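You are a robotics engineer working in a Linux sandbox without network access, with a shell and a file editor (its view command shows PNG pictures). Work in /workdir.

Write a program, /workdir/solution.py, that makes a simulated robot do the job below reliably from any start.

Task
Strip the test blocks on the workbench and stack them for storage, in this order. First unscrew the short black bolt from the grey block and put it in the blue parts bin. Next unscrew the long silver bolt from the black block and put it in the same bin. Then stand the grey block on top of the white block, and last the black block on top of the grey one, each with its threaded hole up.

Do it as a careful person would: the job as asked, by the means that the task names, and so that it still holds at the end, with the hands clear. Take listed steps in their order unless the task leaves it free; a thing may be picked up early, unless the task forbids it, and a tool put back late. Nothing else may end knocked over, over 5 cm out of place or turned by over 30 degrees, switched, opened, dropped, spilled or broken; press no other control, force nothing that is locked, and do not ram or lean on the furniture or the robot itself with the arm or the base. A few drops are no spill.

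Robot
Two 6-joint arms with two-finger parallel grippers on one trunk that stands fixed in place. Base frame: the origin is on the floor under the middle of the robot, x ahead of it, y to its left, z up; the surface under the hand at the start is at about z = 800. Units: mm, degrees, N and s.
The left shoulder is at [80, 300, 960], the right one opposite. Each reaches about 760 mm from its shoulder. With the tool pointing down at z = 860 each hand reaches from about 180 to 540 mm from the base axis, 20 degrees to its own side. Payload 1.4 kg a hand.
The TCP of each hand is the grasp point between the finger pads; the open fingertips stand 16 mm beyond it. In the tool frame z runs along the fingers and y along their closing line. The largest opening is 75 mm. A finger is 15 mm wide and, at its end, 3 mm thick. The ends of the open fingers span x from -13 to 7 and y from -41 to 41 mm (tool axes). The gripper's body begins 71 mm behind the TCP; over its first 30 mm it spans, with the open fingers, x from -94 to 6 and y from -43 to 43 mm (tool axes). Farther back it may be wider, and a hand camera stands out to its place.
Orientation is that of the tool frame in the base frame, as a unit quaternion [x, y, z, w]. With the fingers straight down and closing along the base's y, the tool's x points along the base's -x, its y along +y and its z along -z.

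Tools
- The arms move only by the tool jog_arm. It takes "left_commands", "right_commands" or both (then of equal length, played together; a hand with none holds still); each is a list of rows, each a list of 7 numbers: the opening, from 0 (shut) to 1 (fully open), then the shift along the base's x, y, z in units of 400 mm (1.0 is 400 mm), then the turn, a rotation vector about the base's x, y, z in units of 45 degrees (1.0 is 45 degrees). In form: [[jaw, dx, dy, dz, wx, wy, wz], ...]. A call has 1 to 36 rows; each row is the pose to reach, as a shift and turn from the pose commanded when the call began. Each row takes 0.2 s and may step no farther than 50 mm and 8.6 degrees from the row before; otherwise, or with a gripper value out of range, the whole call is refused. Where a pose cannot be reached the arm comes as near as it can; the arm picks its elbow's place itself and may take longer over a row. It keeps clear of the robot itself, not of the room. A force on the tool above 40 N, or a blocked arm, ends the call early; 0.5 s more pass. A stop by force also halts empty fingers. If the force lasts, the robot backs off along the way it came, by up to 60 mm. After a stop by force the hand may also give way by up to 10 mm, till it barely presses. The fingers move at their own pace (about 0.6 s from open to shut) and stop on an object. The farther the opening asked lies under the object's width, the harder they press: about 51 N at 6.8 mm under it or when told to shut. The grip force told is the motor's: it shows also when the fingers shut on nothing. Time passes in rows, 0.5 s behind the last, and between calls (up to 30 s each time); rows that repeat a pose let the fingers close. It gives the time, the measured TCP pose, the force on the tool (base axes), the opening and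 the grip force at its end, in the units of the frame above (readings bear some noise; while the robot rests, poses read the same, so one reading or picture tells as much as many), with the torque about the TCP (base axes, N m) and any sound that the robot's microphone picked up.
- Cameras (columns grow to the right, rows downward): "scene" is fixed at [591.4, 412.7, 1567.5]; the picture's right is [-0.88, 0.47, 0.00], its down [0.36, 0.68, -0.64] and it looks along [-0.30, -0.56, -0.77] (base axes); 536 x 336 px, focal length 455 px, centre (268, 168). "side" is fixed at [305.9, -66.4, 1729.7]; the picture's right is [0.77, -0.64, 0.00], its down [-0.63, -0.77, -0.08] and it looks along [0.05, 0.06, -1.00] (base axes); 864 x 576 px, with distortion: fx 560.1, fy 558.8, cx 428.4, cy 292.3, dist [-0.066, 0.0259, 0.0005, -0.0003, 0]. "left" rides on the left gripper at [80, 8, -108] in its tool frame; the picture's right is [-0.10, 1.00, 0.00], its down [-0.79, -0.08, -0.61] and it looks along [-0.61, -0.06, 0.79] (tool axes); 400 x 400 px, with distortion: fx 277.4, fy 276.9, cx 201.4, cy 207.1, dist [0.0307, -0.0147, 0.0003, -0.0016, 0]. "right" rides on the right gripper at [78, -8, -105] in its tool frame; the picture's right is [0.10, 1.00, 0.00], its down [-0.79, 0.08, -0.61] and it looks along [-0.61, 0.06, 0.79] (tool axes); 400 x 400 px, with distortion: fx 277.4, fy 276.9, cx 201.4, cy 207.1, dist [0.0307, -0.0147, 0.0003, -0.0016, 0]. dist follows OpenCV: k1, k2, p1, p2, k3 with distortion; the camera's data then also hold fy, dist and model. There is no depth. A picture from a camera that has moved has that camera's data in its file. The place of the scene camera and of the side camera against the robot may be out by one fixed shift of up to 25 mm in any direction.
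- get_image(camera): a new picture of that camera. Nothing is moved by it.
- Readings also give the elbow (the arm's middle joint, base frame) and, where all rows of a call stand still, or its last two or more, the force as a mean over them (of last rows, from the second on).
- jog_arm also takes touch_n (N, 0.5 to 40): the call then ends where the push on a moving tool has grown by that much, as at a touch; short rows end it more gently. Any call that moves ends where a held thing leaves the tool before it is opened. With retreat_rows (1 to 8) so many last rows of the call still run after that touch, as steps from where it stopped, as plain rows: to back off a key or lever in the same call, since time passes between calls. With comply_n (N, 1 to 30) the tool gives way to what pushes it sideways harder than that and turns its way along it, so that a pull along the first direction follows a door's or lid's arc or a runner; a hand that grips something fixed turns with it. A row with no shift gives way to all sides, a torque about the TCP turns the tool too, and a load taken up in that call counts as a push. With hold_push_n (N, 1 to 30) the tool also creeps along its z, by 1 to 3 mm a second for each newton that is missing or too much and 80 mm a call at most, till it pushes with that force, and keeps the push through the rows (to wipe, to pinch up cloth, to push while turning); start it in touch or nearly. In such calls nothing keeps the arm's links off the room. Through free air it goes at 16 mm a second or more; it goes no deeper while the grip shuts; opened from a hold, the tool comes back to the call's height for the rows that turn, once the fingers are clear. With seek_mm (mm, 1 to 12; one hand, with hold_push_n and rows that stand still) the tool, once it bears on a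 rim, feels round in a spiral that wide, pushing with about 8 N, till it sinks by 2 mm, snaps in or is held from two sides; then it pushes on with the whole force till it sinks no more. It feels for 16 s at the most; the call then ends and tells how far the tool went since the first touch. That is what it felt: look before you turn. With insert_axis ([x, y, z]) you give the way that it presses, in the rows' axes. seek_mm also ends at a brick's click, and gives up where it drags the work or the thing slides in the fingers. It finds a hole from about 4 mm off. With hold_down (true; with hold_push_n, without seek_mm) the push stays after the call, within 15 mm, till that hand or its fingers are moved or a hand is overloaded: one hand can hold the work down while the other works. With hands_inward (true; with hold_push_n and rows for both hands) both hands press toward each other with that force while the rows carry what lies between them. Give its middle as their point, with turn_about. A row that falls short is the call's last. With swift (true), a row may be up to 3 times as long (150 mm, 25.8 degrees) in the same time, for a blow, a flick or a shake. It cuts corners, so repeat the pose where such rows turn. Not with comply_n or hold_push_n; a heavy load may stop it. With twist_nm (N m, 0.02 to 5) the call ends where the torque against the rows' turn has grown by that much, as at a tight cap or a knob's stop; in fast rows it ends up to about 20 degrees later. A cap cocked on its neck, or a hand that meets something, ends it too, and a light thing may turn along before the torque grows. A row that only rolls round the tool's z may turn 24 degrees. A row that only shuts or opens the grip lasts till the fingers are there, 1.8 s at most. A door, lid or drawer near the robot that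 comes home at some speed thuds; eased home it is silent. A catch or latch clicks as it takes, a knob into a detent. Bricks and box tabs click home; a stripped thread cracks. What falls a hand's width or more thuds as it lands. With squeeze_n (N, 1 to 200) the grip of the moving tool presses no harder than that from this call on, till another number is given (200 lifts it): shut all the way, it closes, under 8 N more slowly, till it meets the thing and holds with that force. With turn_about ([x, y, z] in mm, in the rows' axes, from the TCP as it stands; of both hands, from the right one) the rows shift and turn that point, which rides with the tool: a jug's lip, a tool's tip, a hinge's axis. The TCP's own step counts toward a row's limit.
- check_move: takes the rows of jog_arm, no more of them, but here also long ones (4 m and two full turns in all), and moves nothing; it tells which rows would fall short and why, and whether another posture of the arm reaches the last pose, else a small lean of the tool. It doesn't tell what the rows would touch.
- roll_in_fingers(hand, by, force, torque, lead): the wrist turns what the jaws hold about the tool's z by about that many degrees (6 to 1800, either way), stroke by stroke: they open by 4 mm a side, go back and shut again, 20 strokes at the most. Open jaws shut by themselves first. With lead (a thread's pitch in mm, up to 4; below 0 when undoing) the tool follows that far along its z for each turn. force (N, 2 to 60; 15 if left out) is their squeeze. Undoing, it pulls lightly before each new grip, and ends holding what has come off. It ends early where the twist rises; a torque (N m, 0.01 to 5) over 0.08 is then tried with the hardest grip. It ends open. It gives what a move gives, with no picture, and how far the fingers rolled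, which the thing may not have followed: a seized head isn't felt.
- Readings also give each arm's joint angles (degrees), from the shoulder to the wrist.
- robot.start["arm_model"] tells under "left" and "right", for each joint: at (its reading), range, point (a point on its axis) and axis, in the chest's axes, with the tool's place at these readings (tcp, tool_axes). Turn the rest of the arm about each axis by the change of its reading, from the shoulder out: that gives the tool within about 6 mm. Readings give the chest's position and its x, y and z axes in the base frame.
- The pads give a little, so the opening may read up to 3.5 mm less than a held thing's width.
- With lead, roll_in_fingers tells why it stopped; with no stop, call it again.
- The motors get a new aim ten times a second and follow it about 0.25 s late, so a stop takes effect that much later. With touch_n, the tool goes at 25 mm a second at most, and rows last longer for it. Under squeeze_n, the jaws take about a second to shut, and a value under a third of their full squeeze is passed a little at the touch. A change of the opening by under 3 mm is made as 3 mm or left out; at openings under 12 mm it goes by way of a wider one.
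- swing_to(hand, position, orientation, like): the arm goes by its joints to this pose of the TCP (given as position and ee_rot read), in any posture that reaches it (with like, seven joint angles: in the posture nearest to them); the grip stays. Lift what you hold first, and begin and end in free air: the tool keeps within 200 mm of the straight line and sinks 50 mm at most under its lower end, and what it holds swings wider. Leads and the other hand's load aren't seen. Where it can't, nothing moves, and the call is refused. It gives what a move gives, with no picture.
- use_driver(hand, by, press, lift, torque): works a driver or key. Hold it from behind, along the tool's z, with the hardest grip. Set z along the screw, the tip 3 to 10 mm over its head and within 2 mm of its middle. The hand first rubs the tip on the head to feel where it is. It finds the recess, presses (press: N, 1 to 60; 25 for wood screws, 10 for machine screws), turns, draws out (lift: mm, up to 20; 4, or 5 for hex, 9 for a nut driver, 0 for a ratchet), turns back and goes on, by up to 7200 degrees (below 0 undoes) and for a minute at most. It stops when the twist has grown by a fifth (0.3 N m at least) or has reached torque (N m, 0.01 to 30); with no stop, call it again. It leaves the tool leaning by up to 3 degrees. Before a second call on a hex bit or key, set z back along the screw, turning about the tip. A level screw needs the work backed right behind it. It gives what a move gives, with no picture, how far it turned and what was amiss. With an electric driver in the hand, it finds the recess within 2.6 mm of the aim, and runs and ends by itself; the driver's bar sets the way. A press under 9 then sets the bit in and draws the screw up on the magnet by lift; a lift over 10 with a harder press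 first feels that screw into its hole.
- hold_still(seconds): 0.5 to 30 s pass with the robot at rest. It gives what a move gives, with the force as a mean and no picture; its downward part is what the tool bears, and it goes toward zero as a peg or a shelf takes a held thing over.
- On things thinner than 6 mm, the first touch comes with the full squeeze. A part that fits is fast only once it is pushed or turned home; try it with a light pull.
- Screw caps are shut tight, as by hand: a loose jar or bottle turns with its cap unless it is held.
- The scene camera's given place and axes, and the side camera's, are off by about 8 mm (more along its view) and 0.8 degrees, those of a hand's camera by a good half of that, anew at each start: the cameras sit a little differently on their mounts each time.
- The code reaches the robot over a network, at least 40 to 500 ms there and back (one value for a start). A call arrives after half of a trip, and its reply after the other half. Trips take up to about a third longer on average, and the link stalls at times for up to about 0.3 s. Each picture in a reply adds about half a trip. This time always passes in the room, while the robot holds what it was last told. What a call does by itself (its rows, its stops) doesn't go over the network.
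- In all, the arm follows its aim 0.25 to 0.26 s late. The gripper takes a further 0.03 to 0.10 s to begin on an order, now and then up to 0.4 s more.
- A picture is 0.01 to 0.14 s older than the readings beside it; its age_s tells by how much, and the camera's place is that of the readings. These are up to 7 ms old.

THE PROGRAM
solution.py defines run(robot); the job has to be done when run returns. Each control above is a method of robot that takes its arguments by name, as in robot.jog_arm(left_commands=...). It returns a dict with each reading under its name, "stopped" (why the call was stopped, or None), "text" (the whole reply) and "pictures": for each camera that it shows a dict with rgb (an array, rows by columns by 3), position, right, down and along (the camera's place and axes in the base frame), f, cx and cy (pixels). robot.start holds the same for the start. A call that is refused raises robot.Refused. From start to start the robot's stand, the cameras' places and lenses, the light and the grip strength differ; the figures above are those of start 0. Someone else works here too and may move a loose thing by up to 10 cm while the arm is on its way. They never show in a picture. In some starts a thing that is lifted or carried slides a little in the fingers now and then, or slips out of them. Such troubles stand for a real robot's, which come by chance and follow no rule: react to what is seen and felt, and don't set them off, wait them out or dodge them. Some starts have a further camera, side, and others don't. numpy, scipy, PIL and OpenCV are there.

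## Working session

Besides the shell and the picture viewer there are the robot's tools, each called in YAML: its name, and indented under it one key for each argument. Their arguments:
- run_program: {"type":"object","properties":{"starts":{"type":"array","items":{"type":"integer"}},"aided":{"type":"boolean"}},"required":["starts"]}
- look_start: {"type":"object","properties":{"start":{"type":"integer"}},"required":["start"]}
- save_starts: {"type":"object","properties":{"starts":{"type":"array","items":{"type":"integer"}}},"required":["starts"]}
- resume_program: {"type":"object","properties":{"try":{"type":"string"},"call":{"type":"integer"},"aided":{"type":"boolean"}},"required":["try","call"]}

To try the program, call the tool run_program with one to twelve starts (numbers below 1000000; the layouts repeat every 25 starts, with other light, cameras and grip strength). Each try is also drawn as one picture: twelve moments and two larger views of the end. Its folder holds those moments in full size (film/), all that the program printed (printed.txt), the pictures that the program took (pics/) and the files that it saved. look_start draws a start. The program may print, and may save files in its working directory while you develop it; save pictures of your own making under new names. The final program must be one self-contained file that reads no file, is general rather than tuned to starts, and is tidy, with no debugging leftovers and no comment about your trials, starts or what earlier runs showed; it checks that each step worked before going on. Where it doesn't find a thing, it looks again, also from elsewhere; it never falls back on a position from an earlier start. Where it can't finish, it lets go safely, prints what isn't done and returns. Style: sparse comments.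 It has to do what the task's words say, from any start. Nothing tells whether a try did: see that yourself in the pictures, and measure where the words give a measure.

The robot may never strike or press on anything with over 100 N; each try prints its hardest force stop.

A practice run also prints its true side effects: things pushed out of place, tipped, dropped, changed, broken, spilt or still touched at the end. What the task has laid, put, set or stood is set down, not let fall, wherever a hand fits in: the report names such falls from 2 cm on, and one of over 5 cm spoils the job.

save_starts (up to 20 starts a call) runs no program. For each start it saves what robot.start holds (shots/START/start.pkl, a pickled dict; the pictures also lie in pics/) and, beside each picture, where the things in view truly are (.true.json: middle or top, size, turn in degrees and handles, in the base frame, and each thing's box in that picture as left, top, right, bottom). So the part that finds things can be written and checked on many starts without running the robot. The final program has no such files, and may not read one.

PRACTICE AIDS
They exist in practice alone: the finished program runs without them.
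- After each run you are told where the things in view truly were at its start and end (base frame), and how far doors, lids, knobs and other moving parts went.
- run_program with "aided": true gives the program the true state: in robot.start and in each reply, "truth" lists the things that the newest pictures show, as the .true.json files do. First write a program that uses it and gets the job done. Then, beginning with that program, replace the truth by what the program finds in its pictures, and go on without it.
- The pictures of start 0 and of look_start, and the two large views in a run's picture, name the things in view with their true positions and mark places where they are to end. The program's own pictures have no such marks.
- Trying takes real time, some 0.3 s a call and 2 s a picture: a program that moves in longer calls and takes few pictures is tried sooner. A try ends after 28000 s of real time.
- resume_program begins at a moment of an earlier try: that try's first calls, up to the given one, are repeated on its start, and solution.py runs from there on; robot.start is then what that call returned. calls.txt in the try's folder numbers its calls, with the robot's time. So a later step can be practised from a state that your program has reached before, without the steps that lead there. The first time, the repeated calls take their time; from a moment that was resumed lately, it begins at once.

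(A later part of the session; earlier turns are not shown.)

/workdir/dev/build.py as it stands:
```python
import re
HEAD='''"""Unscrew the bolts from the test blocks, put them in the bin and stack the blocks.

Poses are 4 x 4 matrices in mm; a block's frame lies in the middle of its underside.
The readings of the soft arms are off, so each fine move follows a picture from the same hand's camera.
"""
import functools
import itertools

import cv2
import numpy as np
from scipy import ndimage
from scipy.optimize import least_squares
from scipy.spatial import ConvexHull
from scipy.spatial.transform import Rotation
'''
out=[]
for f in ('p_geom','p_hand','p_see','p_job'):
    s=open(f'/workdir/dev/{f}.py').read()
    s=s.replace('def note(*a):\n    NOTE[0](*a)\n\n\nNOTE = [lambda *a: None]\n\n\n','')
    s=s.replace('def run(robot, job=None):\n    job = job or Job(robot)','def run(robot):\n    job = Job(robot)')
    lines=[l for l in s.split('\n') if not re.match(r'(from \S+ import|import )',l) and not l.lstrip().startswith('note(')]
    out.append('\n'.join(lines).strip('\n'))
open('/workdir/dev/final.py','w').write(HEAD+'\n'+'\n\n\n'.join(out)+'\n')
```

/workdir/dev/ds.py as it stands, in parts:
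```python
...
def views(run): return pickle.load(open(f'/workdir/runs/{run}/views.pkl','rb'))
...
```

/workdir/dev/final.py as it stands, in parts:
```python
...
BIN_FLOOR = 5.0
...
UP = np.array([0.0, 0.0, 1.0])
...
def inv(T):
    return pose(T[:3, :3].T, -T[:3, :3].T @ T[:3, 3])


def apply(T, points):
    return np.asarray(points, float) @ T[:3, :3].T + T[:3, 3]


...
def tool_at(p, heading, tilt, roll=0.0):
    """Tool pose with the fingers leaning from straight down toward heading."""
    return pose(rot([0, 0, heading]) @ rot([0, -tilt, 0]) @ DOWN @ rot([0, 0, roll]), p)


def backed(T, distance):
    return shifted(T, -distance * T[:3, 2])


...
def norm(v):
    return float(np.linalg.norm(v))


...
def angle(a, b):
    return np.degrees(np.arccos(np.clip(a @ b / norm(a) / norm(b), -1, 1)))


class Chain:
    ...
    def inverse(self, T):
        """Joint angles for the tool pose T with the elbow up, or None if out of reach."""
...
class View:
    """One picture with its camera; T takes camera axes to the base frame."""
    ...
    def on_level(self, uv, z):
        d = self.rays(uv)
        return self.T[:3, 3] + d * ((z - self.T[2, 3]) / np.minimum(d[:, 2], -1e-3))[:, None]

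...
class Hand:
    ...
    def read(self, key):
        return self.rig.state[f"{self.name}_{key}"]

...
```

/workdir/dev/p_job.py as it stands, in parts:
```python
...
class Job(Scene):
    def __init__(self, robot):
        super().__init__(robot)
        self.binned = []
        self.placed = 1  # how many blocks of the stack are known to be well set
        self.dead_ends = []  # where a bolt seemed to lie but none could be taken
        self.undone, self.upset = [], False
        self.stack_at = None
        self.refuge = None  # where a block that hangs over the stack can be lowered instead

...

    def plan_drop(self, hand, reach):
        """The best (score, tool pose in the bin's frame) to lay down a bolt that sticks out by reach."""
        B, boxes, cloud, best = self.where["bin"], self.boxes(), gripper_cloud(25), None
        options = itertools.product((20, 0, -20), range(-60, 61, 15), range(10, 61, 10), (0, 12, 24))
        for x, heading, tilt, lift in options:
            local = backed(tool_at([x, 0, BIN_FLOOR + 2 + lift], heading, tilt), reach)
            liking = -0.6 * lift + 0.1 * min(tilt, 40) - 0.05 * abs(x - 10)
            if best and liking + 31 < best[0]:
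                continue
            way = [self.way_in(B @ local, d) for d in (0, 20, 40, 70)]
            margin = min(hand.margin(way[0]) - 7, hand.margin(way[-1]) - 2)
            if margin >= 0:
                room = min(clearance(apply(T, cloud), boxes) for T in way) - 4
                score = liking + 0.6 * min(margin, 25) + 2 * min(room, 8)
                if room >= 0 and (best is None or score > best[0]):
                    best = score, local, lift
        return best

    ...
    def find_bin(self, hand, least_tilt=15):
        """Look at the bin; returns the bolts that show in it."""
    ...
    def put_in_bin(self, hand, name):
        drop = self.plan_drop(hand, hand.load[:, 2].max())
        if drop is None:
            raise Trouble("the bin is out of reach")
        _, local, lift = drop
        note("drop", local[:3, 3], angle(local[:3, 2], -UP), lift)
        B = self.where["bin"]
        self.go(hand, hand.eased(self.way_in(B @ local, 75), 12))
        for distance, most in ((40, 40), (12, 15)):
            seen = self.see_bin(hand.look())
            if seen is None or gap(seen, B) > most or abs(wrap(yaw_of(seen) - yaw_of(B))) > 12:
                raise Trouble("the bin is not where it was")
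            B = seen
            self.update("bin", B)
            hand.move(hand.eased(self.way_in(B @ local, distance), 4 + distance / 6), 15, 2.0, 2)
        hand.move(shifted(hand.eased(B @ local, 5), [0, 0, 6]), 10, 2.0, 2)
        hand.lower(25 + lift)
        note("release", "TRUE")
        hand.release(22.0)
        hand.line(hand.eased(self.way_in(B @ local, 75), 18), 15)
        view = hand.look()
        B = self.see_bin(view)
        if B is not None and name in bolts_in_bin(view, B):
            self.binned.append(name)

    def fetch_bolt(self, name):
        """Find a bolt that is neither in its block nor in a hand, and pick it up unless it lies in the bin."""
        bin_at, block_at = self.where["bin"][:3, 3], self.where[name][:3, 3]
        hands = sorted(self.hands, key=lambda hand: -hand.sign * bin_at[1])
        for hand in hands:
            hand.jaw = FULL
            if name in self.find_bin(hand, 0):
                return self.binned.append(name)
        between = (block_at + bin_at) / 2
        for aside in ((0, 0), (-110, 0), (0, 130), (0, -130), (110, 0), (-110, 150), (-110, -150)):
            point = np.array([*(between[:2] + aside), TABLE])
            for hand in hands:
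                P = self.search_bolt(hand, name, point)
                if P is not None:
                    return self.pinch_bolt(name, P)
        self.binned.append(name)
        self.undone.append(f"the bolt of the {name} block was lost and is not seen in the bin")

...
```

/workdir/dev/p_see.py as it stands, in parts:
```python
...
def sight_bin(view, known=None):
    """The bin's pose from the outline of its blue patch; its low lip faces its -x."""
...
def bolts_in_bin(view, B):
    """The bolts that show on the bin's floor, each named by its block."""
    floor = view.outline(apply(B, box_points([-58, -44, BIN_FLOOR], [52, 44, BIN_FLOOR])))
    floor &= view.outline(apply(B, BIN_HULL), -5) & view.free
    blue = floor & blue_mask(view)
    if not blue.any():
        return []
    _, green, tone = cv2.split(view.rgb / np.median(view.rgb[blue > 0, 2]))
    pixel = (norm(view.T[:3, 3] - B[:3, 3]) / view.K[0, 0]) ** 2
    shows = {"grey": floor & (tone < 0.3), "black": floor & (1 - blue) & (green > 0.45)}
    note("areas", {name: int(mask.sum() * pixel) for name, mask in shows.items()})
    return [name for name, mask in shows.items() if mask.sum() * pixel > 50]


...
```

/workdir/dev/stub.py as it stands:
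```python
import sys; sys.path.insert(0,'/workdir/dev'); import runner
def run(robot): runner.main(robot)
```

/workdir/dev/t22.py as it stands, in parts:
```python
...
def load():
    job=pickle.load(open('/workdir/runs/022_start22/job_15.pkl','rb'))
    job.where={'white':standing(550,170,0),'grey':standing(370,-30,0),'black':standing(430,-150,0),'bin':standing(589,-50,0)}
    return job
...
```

View /workdir/m.png

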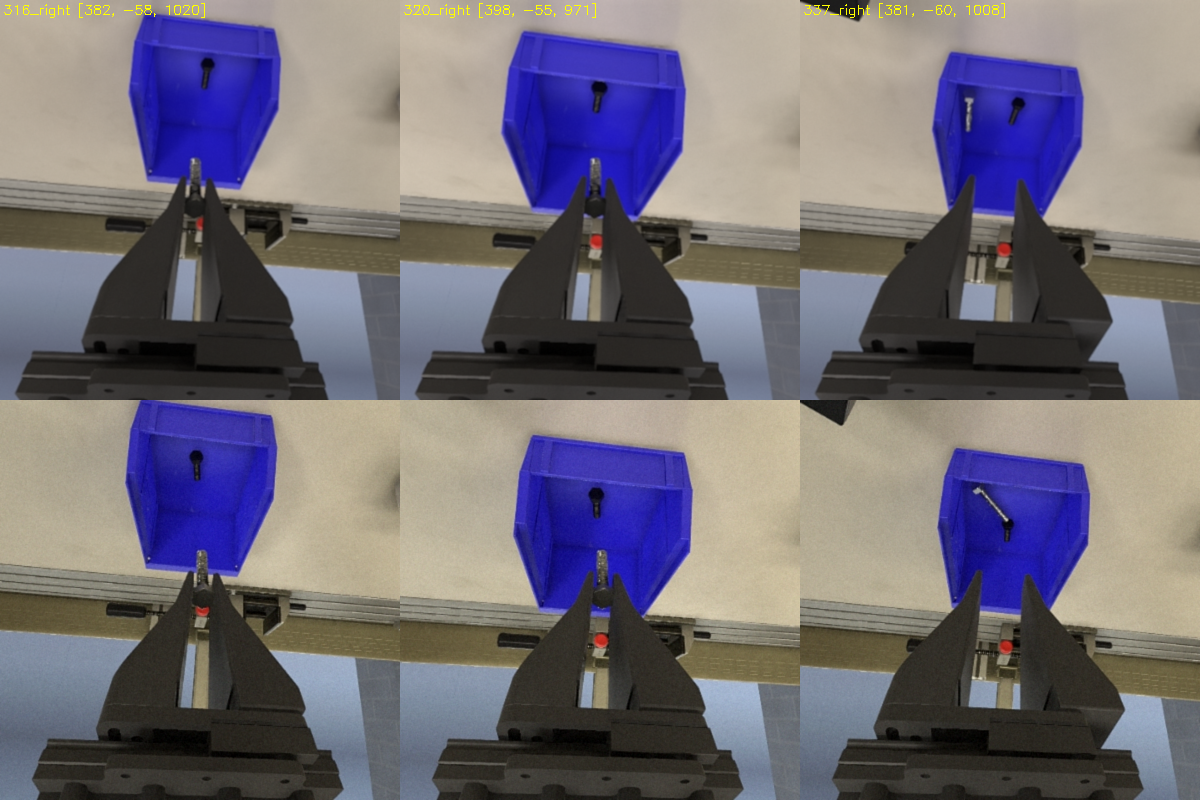

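```bash
cd /workdir/dev && cp p_job.py p_job_v3.py && cp p_see.py p_see_v3.py && python - <<'E'
def sub(f,a,b):
    s=open(f).read(); assert s.count(a)==1,(f,a,s.count(a)); open(f,'w').write(s.replace(a,b))
sub('p_see.py','''"""The bolts that show on the bin's floor, each named by its block."""''','''"""The bolts that show on the bin's floor, each named by its block, as points in the bin's frame."""''')
sub('p_see.py','''    if not blue.any():
        return []
''','''    if not blue.any():
        return {}
''')
sub('p_see.py','''    return [name for name, mask in shows.items() if mask.sum() * pixel > 50]''','''    points = lambda mask: apply(inv(B), view.on_level(np.argwhere(mask)[:, ::-1], B[2, 3] + BIN_FLOOR + 4))
    return {name: points(mask) for name, mask in shows.items() if mask.sum() * pixel > 50}''')
sub('p_job.py','''        self.binned = []
''','''        self.binned = {}  # where each bolt shows in the bin
''')
sub('p_job.py','''        options = itertools.product((20, 0, -20), range(-60, 61, 15), range(10, 61, 10), (0, 12, 24))
        for x, heading, tilt, lift in options:
            local = backed(tool_at([x, 0, BIN_FLOOR + 2 + lift], heading, tilt), reach)
            liking = -0.6 * lift + 0.1 * min(tilt, 40) - 0.05 * abs(x - 10)
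''','''        options = itertools.product(self.bin_spots(), range(-60, 61, 15), range(10, 61, 10), (0, 12, 24))
        for (liking, x, y), heading, tilt, lift in options:
            local = backed(tool_at([x, y, BIN_FLOOR + 2 + lift], heading, tilt), reach)
            liking += 0.1 * min(tilt, 40) - 0.6 * lift
''')
sub('p_job.py','''    def plan_drop(self, hand, reach):
''','''    def bin_spots(self):
        """Places on the bin's floor, each after a liking that keeps a bolt off one that lies there already."""
        taken = [points[:, :2] for points in self.binned.values() if len(points)]
        for y, x in itertools.product((0, 16, -16) if taken else (0,), (20, 0, -20)):
            room = min([16] + [np.percentile(np.linalg.norm(p - [x + 3, y], axis=1), 3) for p in taken])
            yield 1.5 * (room - 16) - 0.05 * abs(x - 10) - 0.1 * abs(y), x, y

    def plan_drop(self, hand, reach):
''')
sub('p_job.py','''        if B is not None and name in bolts_in_bin(view, B):
            self.binned.append(name)
''','''        if B is not None and name in (bolts := bolts_in_bin(view, B)):
            self.binned[name] = bolts[name]
''')
sub('p_job.py','''            if name in self.find_bin(hand, 0):
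                return self.binned.append(name)
''','''            if name in (bolts := self.find_bin(hand, 0)):
                self.binned[name] = bolts[name]
                return
''')
sub('p_job.py','''        self.binned.append(name)
        self.undone''','''        self.binned[name] = []
        self.undone''')
E
grep -n "binned" p_job.py; cat > t_spot.py <<'E'
import pickle,numpy as np,sys,glob,re,time
sys.path.insert(0,'.')
from p_job import *
np.set_printoptions(suppress=True,precision=1,linewidth=200)
for r in sorted(glob.glob('/workdir/runs/038_*')):
    N=open(r+'/notes.txt').read().split('\n'); V=pickle.load(open(r+'/views.pkl','rb'))
    rel=[i for i,l in enumerate(N) if '] release' in l]
    l=[l for l in N[rel[0]:] if '] bin ' in l][0]; vi=int(re.search(r' v(\d+)\]',l)[1]); v=V[vi]
    n=int([l for l in N[:rel[1]] if 'CHECKPOINT' in l][-1][1:].split()[0]); job=pickle.load(open(f'{r}/job_{n}.pkl','rb'))
    K=v['K']; view=View(dict(rgb=v['rgb'],f=K[0,0],fy=K[1,1],cx=K[0,2],cy=K[1,2],dist=v['dist'],right=v['T'][:3,0],down=v['T'][:3,1],along=v['T'][:3,2],position=v['T'][:3,3]))
    view.free=np.unpackbits(v['free']).reshape(400,400); B=sight_bin(view,job.where['bin']).T
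    b=bolts_in_bin(view,B); job.binned={'grey':b['grey']}
    m=re.search(r'short\[(\d+),(-?\d+)',N[rel[1]]); p=re.search(r'parts\[(\d+),(-?\d+)',N[rel[1]])
    t=time.time(); d=job.plan_drop(job.hands[1],49.0); tip=apply(d[1],[0,0,49])
    print(r[18:],'seen',np.percentile(b['grey'][:,:2],[3,97],axis=0).T.round().tolist(),'true',int(m[1])-int(p[1]),int(m[2])-int(p[2]),'| plan',round(d[0],1),tip,'tilt',round(angle(d[1][:3,2],-UP)),'hd',round(np.degrees(np.arctan2(d[1][1,2],d[1][0,2]))),'lift',d[2],'el',job.hands[1].chain.inverse(job.where['bin']@d[1])[2].round(),f'{time.time()-t:.1f}s')
E
python t_spot.py
```

```text
272:        self.binned = {}  # where each bolt shows in the bin
504:        taken = [points[:, :2] for points in self.binned.values() if len(points)]
694:            self.binned[name] = bolts[name]
703:                self.binned[name] = bolts[name]
712:        self.binned[name] = []
814:            if name not in self.binned:
start12 seen [[-16.0, 11.0], [-16.0, -8.0]] true 1 -11 | plan 26.3 [20.  0. 19.] tilt 30 hd 0 lift 12 el 59.0 1.0s
start13 seen [[-28.0, -1.0], [-11.0, -4.0]] true -9 -9 | plan 21.7 [-20.  16.  19.] tilt 30 hd 30 lift 12 el 63.0 1.3s
start16 seen [[-13.0, 14.0], [-12.0, -4.0]] true 4 -9 | plan 22.7 [20.  0. 19.] tilt 30 hd 0 lift 12 el 59.0 1.3s
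start20 seen [[-30.0, -3.0], [-10.0, -1.0]] true -4 0 | plan 22.7 [ 0. 16. 19.] tilt 30 hd 30 lift 12 el 58.0 1.3s
start21 seen [[-36.0, -10.0], [-7.0, 5.0]] true -20 1 | plan 22.7 [ 0. 16. 19.] tilt 30 hd 30 lift 12 el 60.0 1.8s
start22 seen [[-39.0, -24.0], [-9.0, -5.0]] true -31 -7 | plan 21.7 [-20.  16.  19.] tilt 30 hd 30 lift 12 el 63.0 1.9s
start23 seen [[-30.0, -3.0], [-10.0, -1.0]] true -12 -1 | plan 22.7 [ 0. 16. 19.] tilt 30 hd 30 lift 12 el 57.0 1.4s
start29 seen [[-32.0, -7.0], [-6.0, 3.0]] true -17 0 | plan 26.3 [20.  0. 19.] tilt 30 hd 0 lift 12 el 59.0 1.2s
start35 seen [[-35.0, -8.0], [-7.0, 2.0]] true -18 -1 | plan 26.3 [20.  0. 19.] tilt 30 hd 0 lift 12 el 59.0 1.2s
start36 seen [[-36.0, -15.0], [-14.0, 2.0]] true -23 -4 | plan 26.3 [ 0.  0. 19.] tilt 30 hd 0 lift 12 el 58.0 1.2s
start37 seen [[-11.0, 14.0], [-11.0, -3.0]] true 7 -5 | plan 22.7 [ 0. 16. 19.] tilt 30 hd 30 lift 12 el 67.0 1.7s
start720021 seen [[-38.0, -11.0], [-4.0, 5.0]] true -23 2 | plan 23.9 [ 0.  0. 19.] tilt 30 hd 0 lift 12 el 57.0 1.8s
```

```bash
cd /workdir && cp dev/stub.py solution.py
```

```text
(no output)
```

run_program:
  starts: [919015,20,23,13,21,22,37,3]
  aided: true

```text
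start 919015: the program ran to its end; ended at 778 s after 392 calls; force stops 0; side effects: none; picture: runs/041_start919015/film.png
truly, at the start (base frame, mm): test block middle [430.0, 50.0, 834.0], turned -90.0 degrees; short bolt middle [422.0, 32.0, 870.0], turned -90.0 degrees; parts bin middle [589.0, -50.0, 838.0], turned -90.0 degrees; test block middle [430.0, -150.0, 834.0], turned -90.0 degrees; long bolt middle [422.0, -168.0, 880.0], turned -90.0 degrees; test block middle [550.0, 170.0, 834.0], turned -90.0 degrees; dowel pin middle [572.0, -629.0, 831.0], turned -90.0 degrees; dowel pin middle [572.0, -657.0, 831.0], turned -90.0 degrees; dowel pin middle [572.0, -685.0, 831.0], turned -90.0 degrees; pin rack middle [572.0, -685.0, 811.0], turned -90.0 degrees
truly, at the end (base frame, mm): test block middle [554.0, 169.0, 901.0], turned 0.0 degrees; short bolt middle [581.0, -58.0, 808.0], turned 120.0 degrees; parts bin middle [590.0, -51.0, 838.0], turned -90.0 degrees; test block middle [553.0, 169.0, 967.0], turned 0.0 degrees; long bolt middle [570.0, -18.0, 807.0], turned 102.0 degrees; test block middle [550.0, 170.0, 834.0], turned -90.0 degrees; dowel pin middle [572.0, -629.0, 831.0], turned -90.0 degrees; dowel pin middle [572.0, -657.0, 831.0], turned -90.0 degrees
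truly, parts that move: vise release button slides from 0 (shut) to 6 (open) mm: -0 at the start, -0 to -0 on the way, -0 at the end; vise handle turns from 0 (shut) to 360 (open) degrees: 0 at the start, 0 to 0 on the way, 0 at the end; vise jaw slides from 0 (shut) to 97 (open) mm: 61.6 at the start, 61.6 to 61.6 on the way, 61.6 at the end
Done.

start 20: the program ran to its end; ended at 813 s after 433 calls; force stops 0; side effects: none; picture: runs/041_start20/film.png
truly, at the start (base frame, mm): test block middle [430.0, 50.0, 834.0], turned -90.0 degrees; short bolt middle [422.0, 32.0, 870.0], turned -90.0 degrees; parts bin middle [589.0, -50.0, 838.0], turned -90.0 degrees; test block middle [430.0, -150.0, 834.0], turned -90.0 degrees; long bolt middle [422.0, -168.0, 880.0], turned -90.0 degrees; test block middle [550.0, 170.0, 834.0], turned -90.0 degrees; dowel pin middle [572.0, -629.0, 831.0], turned -90.0 degrees; pin rack middle [572.0, -685.0, 811.0], turned -90.0 degrees
truly, at the end (base frame, mm): test block middle [549.0, 171.0, 900.0], turned 0.0 degrees; short bolt middle [580.0, -53.0, 808.0], turned 102.0 degrees; parts bin middle [594.0, -48.0, 838.0], turned -90.0 degrees; test block middle [547.0, 168.0, 967.0], turned -90.0 degrees; long bolt middle [573.0, -36.0, 807.0], turned -160.0 degrees; test block middle [550.0, 170.0, 834.0], turned -90.0 degrees; dowel pin middle [572.0, -629.0, 831.0], turned -90.0 degrees; dowel pin middle [572.0, -657.0, 831.0], turned -90.0 degrees
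truly, parts that move: vise release button slides from 0 (shut) to 6 (open) mm: -0 at the start, -0 to -0 on the way, -0 at the end; vise handle turns from 0 (shut) to 360 (open) degrees: 0 at the start, 0 to 0 on the way, 0 at the end; vise jaw slides from 0 (shut) to 97 (open) mm: 61.6 at the start, 61.6 to 61.6 on the way, 61.6 at the end
Trouble while stacking the grey block: the block has slid in the fingers
Done.

start 23: the program ran to its end; ended at 808 s after 417 calls; force stops 0; side effects: none; picture: runs/041_start23/film.png
truly, at the start (base frame, mm): test block middle [430.0, 50.0, 834.0], turned -90.0 degrees; short bolt middle [422.0, 32.0, 870.0], turned -90.0 degrees; parts bin middle [589.0, -50.0, 838.0], turned -90.0 degrees; test block middle [430.0, -150.0, 834.0], turned -90.0 degrees; long bolt middle [422.0, -168.0, 880.0], turned -90.0 degrees; test block middle [550.0, 170.0, 834.0], turned -90.0 degrees; dowel pin middle [572.0, -629.0, 831.0], turned -90.0 degrees; dowel pin middle [572.0, -657.0, 831.0], turned -90.0 degrees; dowel pin middle [572.0, -685.0, 831.0], turned -90.0 degrees; pin rack middle [572.0, -685.0, 811.0], turned -90.0 degrees
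truly, at the end (base frame, mm): test block middle [550.0, 170.0, 900.0], turned 0.0 degrees; short bolt middle [576.0, -46.0, 808.0], turned -161.0 degrees; parts bin middle [593.0, -49.0, 838.0], turned -90.0 degrees; test block middle [550.0, 168.0, 967.0], turned 1.0 degrees; long bolt middle [598.0, -57.0, 807.0], turned -73.0 degrees; test block middle [550.0, 170.0, 834.0], turned -90.0 degrees; dowel pin middle [572.0, -629.0, 831.0], turned -90.0 degrees; dowel pin middle [572.0, -657.0, 831.0], turned -90.0 degrees
truly, parts that move: vise release button slides from 0 (shut) to 6 (open) mm: -0 at the start, -0 to -0 on the way, -0 at the end; vise handle turns from 0 (shut) to 360 (open) degrees: 0 at the start, 0 to 0 on the way, 0 at the end; vise jaw slides from 0 (shut) to 97 (open) mm: 61.6 at the start, 61.6 to 61.6 on the way, 61.6 at the end
Done.

start 13: the program ran to its end; ended at 885 s after 404 calls; force stops 0; side effects: none; picture: runs/041_start13/film.png
truly, at the start (base frame, mm): test block middle [430.0, 50.0, 834.0], turned -90.0 degrees; short bolt middle [422.0, 32.0, 870.0], turned -90.0 degrees; parts bin middle [589.0, -50.0, 838.0], turned -90.0 degrees; test block middle [430.0, -150.0, 834.0], turned -90.0 degrees; long bolt middle [422.0, -168.0, 880.0], turned -90.0 degrees; test block middle [550.0, 170.0, 834.0], turned -90.0 degrees
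truly, at the end (base frame, mm): test block middle [553.0, 171.0, 901.0], turned 0.0 degrees; short bolt middle [579.0, -61.0, 808.0], turned 78.0 degrees; parts bin middle [587.0, -49.0, 838.0], turned -89.0 degrees; test block middle [555.0, 170.0, 968.0], turned 0.0 degrees; long bolt middle [566.0, -29.0, 807.0], turned -55.0 degrees; test block middle [550.0, 170.0, 834.0], turned -90.0 degrees; dowel pin middle [572.0, -629.0, 831.0], turned -90.0 degrees; dowel pin middle [572.0, -657.0, 831.0], turned -90.0 degrees
truly, parts that move: vise release button slides from 0 (shut) to 6 (open) mm: -0 at the start, -0 to -0 on the way, -0 at the end; vise handle turns from 0 (shut) to 360 (open) degrees: 0 at the start, 0 to 0 on the way, 0 at the end; vise jaw slides from 0 (shut) to 97 (open) mm: 61.6 at the start, 61.6 to 61.6 on the way, 61.6 at the end
Done.

start 21: the program ran to its end; ended at 856 s after 398 calls; force stops 0; side effects: none; picture: runs/041_start21/film.png
truly, at the start (base frame, mm): test block middle [430.0, 50.0, 834.0], turned -90.0 degrees; short bolt middle [422.0, 32.0, 870.0], turned -90.0 degrees; parts bin middle [589.0, -50.0, 838.0], turned -90.0 degrees; test block middle [430.0, -150.0, 834.0], turned -90.0 degrees; long bolt middle [422.0, -168.0, 880.0], turned -90.0 degrees; test block middle [550.0, 170.0, 834.0], turned -90.0 degrees; dowel pin middle [572.0, -629.0, 831.0], turned -90.0 degrees; pin rack middle [572.0, -685.0, 811.0], turned -90.0 degrees
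truly, at the end (base frame, mm): test block middle [552.0, 170.0, 901.0], turned 0.0 degrees; short bolt middle [583.0, -52.0, 808.0], turned -172.0 degrees; parts bin middle [594.0, -48.0, 838.0], turned -90.0 degrees; test block middle [550.0, 170.0, 967.0], turned -89.0 degrees; long bolt middle [571.0, -29.0, 807.0], turned -87.0 degrees; test block middle [550.0, 170.0, 834.0], turned -90.0 degrees; dowel pin middle [572.0, -629.0, 831.0], turned -90.0 degrees; dowel pin middle [572.0, -657.0, 831.0], turned -90.0 degrees
truly, parts that move: vise release button slides from 0 (shut) to 6 (open) mm: -0 at the start, -0 to -0 on the way, -0 at the end; vise handle turns from 0 (shut) to 360 (open) degrees: 0 at the start, 0 to 0 on the way, 0 at the end; vise jaw slides from 0 (shut) to 97 (open) mm: 61.6 at the start, 61.6 to 61.6 on the way, 61.6 at the end
Done.

start 22: the program ran to its end; ended at 858 s after 429 calls; force stops 0; side effects: none; picture: runs/041_start22/film.png
truly, at the start (base frame, mm): test block middle [430.0, 50.0, 834.0], turned -90.0 degrees; short bolt middle [422.0, 32.0, 870.0], turned -90.0 degrees; parts bin middle [589.0, -50.0, 838.0], turned -90.0 degrees; test block middle [430.0, -150.0, 834.0], turned -90.0 degrees; long bolt middle [422.0, -168.0, 880.0], turned -90.0 degrees; test block middle [550.0, 170.0, 834.0], turned -90.0 degrees; dowel pin middle [572.0, -629.0, 831.0], turned -90.0 degrees; dowel pin middle [572.0, -657.0, 831.0], turned -90.0 degrees; pin rack middle [572.0, -685.0, 811.0], turned -90.0 degrees
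truly, at the end (base frame, mm): test block middle [553.0, 169.0, 901.0], turned 0.0 degrees; short bolt middle [568.0, -46.0, 807.0], turned -169.0 degrees; parts bin middle [591.0, -49.0, 838.0], turned -90.0 degrees; test block middle [546.0, 168.0, 967.0], turned -90.0 degrees; long bolt middle [573.0, -48.0, 813.0], turned 84.0 degrees; test block middle [550.0, 170.0, 834.0], turned -90.0 degrees; dowel pin middle [572.0, -629.0, 831.0], turned -90.0 degrees; dowel pin middle [572.0, -657.0, 831.0], turned -90.0 degrees
truly, parts that move: vise release button slides from 0 (shut) to 6 (open) mm: -0 at the start, -0 to -0 on the way, -0 at the end; vise handle turns from 0 (shut) to 360 (open) degrees: 0 at the start, 0 to 0 on the way, 0 at the end; vise jaw slides from 0 (shut) to 97 (open) mm: 61.6 at the start, 61.6 to 61.6 on the way, 61.6 at the end
Trouble while unscrewing the bolt of the grey block: the block has slid in the fingers
Done.

start 37: the program ran to its end; ended at 862 s after 442 calls; force stops 0; side effects: none; picture: runs/041_start37/film.png
truly, at the start (base frame, mm): test block middle [430.0, 0.0, 834.0], turned -90.0 degrees; short bolt middle [422.0, -18.0, 870.0], turned -90.0 degrees; parts bin middle [589.0, -100.0, 838.0], turned -90.0 degrees; test block middle [430.0, -200.0, 834.0], turned -90.0 degrees; long bolt middle [422.0, -218.0, 880.0], turned -90.0 degrees; test block middle [550.0, 120.0, 834.0], turned -90.0 degrees
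truly, at the end (base frame, mm): test block middle [552.0, 118.0, 901.0], turned -1.0 degrees; short bolt middle [590.0, -106.0, 807.0], turned 93.0 degrees; parts bin middle [590.0, -106.0, 838.0], turned -89.0 degrees; test block middle [557.0, 115.0, 968.0], turned -93.0 degrees; long bolt middle [593.0, -103.0, 812.0], turned -81.0 degrees; test block middle [550.0, 120.0, 834.0], turned -90.0 degrees
truly, parts that move: vise release button slides from 0 (shut) to 6 (open) mm: -0 at the start, -0 to -0 on the way, -0 at the end; vise handle turns from 0 (shut) to 360 (open) degrees: 0 at the start, 0 to 0 on the way, 0 at the end; vise jaw slides from 0 (shut) to 97 (open) mm: 61.6 at the start, 61.6 to 61.6 on the way, 61.6 at the end
Done.

start 3: the program ran to its end; ended at 691 s after 365 calls; force stops 0; side effects: none; picture: runs/041_start3/film.png
truly, at the start (base frame, mm): test block middle [380.0, 0.0, 834.0], turned -90.0 degrees; short bolt middle [372.0, -18.0, 870.0], turned -90.0 degrees; parts bin middle [539.0, -100.0, 838.0], turned -90.0 degrees; test block middle [380.0, -200.0, 834.0], turned -90.0 degrees; long bolt middle [372.0, -218.0, 880.0], turned -90.0 degrees; test block middle [500.0, 120.0, 834.0], turned -90.0 degrees
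truly, at the end (base frame, mm): test block middle [504.0, 118.0, 901.0], turned 1.0 degrees; short bolt middle [526.0, -111.0, 808.0], turned 88.0 degrees; parts bin middle [542.0, -99.0, 838.0], turned -90.0 degrees; test block middle [501.0, 122.0, 968.0], turned 4.0 degrees; long bolt middle [551.0, -102.0, 808.0], turned 94.0 degrees; test block middle [500.0, 120.0, 834.0], turned -90.0 degrees; dowel pin middle [522.0, -679.0, 831.0], turned -90.0 degrees; dowel pin middle [522.0, -707.0, 831.0], turned -90.0 degrees
truly, parts that move: vise release button slides from 0 (shut) to 6 (open) mm: -0 at the start, -0 to -0 on the way, -0 at the end; vise handle turns from 0 (shut) to 360 (open) degrees: 0 at the start, 0 to 0 on the way, 0 at the end; vise jaw slides from 0 (shut) to 97 (open) mm: 61.6 at the start, 61.6 to 61.6 on the way, 61.6 at the end
Done.
```

```bash
cd /workdir && cat > dev/rel.py <<'E'
import glob,re,sys
for r in sorted(glob.glob(f'/workdir/runs/{sys.argv[1]}_*')):
    tr={}
    for l in open(r+'/trace.txt'):
        n=int(l.split()[0]); tr[n]=eval(l[l.rindex('['):])[3]
    out=[]; k=0
    for l in open(r+'/notes.txt'):
        n=int(l[1:].split()[0]) if l.startswith('[') else 0
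        if '] drop ' in l: out.append('| '+' '.join(l.split('] drop ')[1].split()))
        if '] release' in l:
            m=re.search(('short','long')[min(k,1)]+r'\[\d+,-?\d+,(\d+)\]y-?\d+t(\d+)',l); k+=1
            out.append(f"z{m[1]} t{m[2]} el{tr[n]:.0f}")
        if 'TROUBLE' in l: out.append('TROUBLE')
    print(r[18:].ljust(12),*out)
E
python dev/rel.py 041
```

```text
start13      | [-15. 0. 33.] 30.00 0 z817 t32 el56 | [-41.2 3.8 61.4] 30.00 12 z825 t35 el76
start20      | [-15. 0. 33.] 30.00 0 z817 t32 el47 | [-21.2 3.8 61.4] 30.00 12 z825 t35 el60 TROUBLE
start21      | [-15. 0. 33.] 30.00 0 z817 t33 el49 | [-21.2 3.8 61.4] 30.00 12 z824 t36 el60
start22      TROUBLE | [-35. 0. 33.] 30.00 0 z817 t29 el61 | [-24.5 0. 61.4] 30.00 12 z825 t32 el61
start23      | [-15. 0. 33.] 30.00 0 z817 t31 el47 | [-11.5 0. 44.5] 40.00 0 z824 t39 el70
start3       | [-15. 0. 33.] 30.00 0 z817 t31 el85 | [-4.5 0. 61.4] 30.00 12 z825 t35 el82
start37      | [ 5. 0. 33.] 30.00 0 z817 t33 el52 | [-1.2 3.8 61.4] 30.00 12 z825 t32 el56
start919015  | [-15. 0. 33.] 30.00 0 z817 t31 el53 | [-21.2 3.8 61.4] 30.00 12 z825 t35 el67
```

```bash
cd /workdir/dev && python build.py && cp final.py ../solution.py && cp final.py final_v4.py && diff final_v3.py final.py; awk 'length>120' final.py | wc -l; grep -n "open(\|pickle\|truth\|note(" final.py; grep -n "#" final.py | cut -c1-150
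```

```text
794c794
<     """The bolts that show on the bin's floor, each named by its block."""
---
>     """The bolts that show on the bin's floor, each named by its block, as points in the bin's frame."""
799c799
<         return []
---
>         return {}
803c803,804
<     return [name for name, mask in shows.items() if mask.sum() * pixel > 50]
---
>     points = lambda mask: apply(inv(B), view.on_level(np.argwhere(mask)[:, ::-1], B[2, 3] + BIN_FLOOR + 4))
>     return {name: points(mask) for name, mask in shows.items() if mask.sum() * pixel > 50}
1104c1105
<         self.binned = []
---
>         self.binned = {}  # where each bolt shows in the bin
1328a1330,1336
>     def bin_spots(self):
>         """Places on the bin's floor, each after a liking that keeps a bolt off one that lies there already."""
>         taken = [points[:, :2] for points in self.binned.values() if len(points)]
>         for y, x in itertools.product((0, 16, -16) if taken else (0,), (20, 0, -20)):
>             room = min([16] + [np.percentile(np.linalg.norm(p - [x + 3, y], axis=1), 3) for p in taken])
>             yield 1.5 * (room - 16) - 0.05 * abs(x - 10) - 0.1 * abs(y), x, y
> 
1332,1335c1340,1343
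<         options = itertools.product((20, 0, -20), range(-60, 61, 15), range(10, 61, 10), (0, 12, 24))
<         for x, heading, tilt, lift in options:
<             local = backed(tool_at([x, 0, BIN_FLOOR + 2 + lift], heading, tilt), reach)
<             liking = -0.6 * lift + 0.1 * min(tilt, 40) - 0.05 * abs(x - 10)
---
>         options = itertools.product(self.bin_spots(), range(-60, 61, 15), range(10, 61, 10), (0, 12, 24))
>         for (liking, x, y), heading, tilt, lift in options:
>             local = backed(tool_at([x, y, BIN_FLOOR + 2 + lift], heading, tilt), reach)
>             liking += 0.1 * min(tilt, 40) - 0.6 * lift
1506,1507c1514,1515
<         if B is not None and name in bolts_in_bin(view, B):
<             self.binned.append(name)
---
>         if B is not None and name in (bolts := bolts_in_bin(view, B)):
>             self.binned[name] = bolts[name]
1515,1516c1523,1525
<             if name in self.find_bin(hand, 0):
<                 return self.binned.append(name)
---
>             if name in (bolts := self.find_bin(hand, 0)):
>                 self.binned[name] = bolts[name]
>                 return
1524c1533
<         self.binned.append(name)
---
>         self.binned[name] = []
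0
18:STEP = np.array([12.0, 2.6])  # the top is lower by the second number on the hole's side of this x
20:BOLTS = {"grey": (30.0, 18.0), "black": (49.0, 37.0)}  # length, and head above the block when screwed in
25:WORK_AREA = (np.array([495.0, 0.0]), np.array([225.0, 400.0]))  # middle and half size
263:        self.load = None  # points of what it holds, in the tool frame
321:        rows = 1 + int(np.ptp(bends) / 2.5) if min(bends) < 30 else 1  # a nearly stretched arm swings if hurried
843:PRESS = 3.0  # how far a stroke is aimed downward, to keep the block flat on the bench
844:THREAD = 9.8  # from this far out on, a bolt is tried with a pull after each stroke
845:NEAREST = 350.0  # blocks are not set down closer to the robot than this
874:        self.rough = set()  # blocks that were last seen from afar
876:        self.heads = {name: head for name, (_, head) in BOLTS.items()}  # bolts that are still in their blocks
1008:        if fixed and stack_at is not None:  # too far off to tell a block's level
1105:        self.binned = {}  # where each bolt shows in the bin
1106:        self.placed = 1  # how many blocks of the stack are known to be well set
1107:        self.dead_ends = []  # where a bolt seemed to lie but none could be taken
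1110:        self.refuge = None  # where a block that hangs over the stack can be lowered instead
1112:    # Carrying blocks
1258:        likings = (0, 4, 8, 4) if name == ORDER[1] else (3, 0, 3, 0)  # crossed steps make the stack lean less
1322:    # Bolts
1427:                if due is not None:  # a grip beside the bolt's axis makes the block creep
1592:    # The whole job
```

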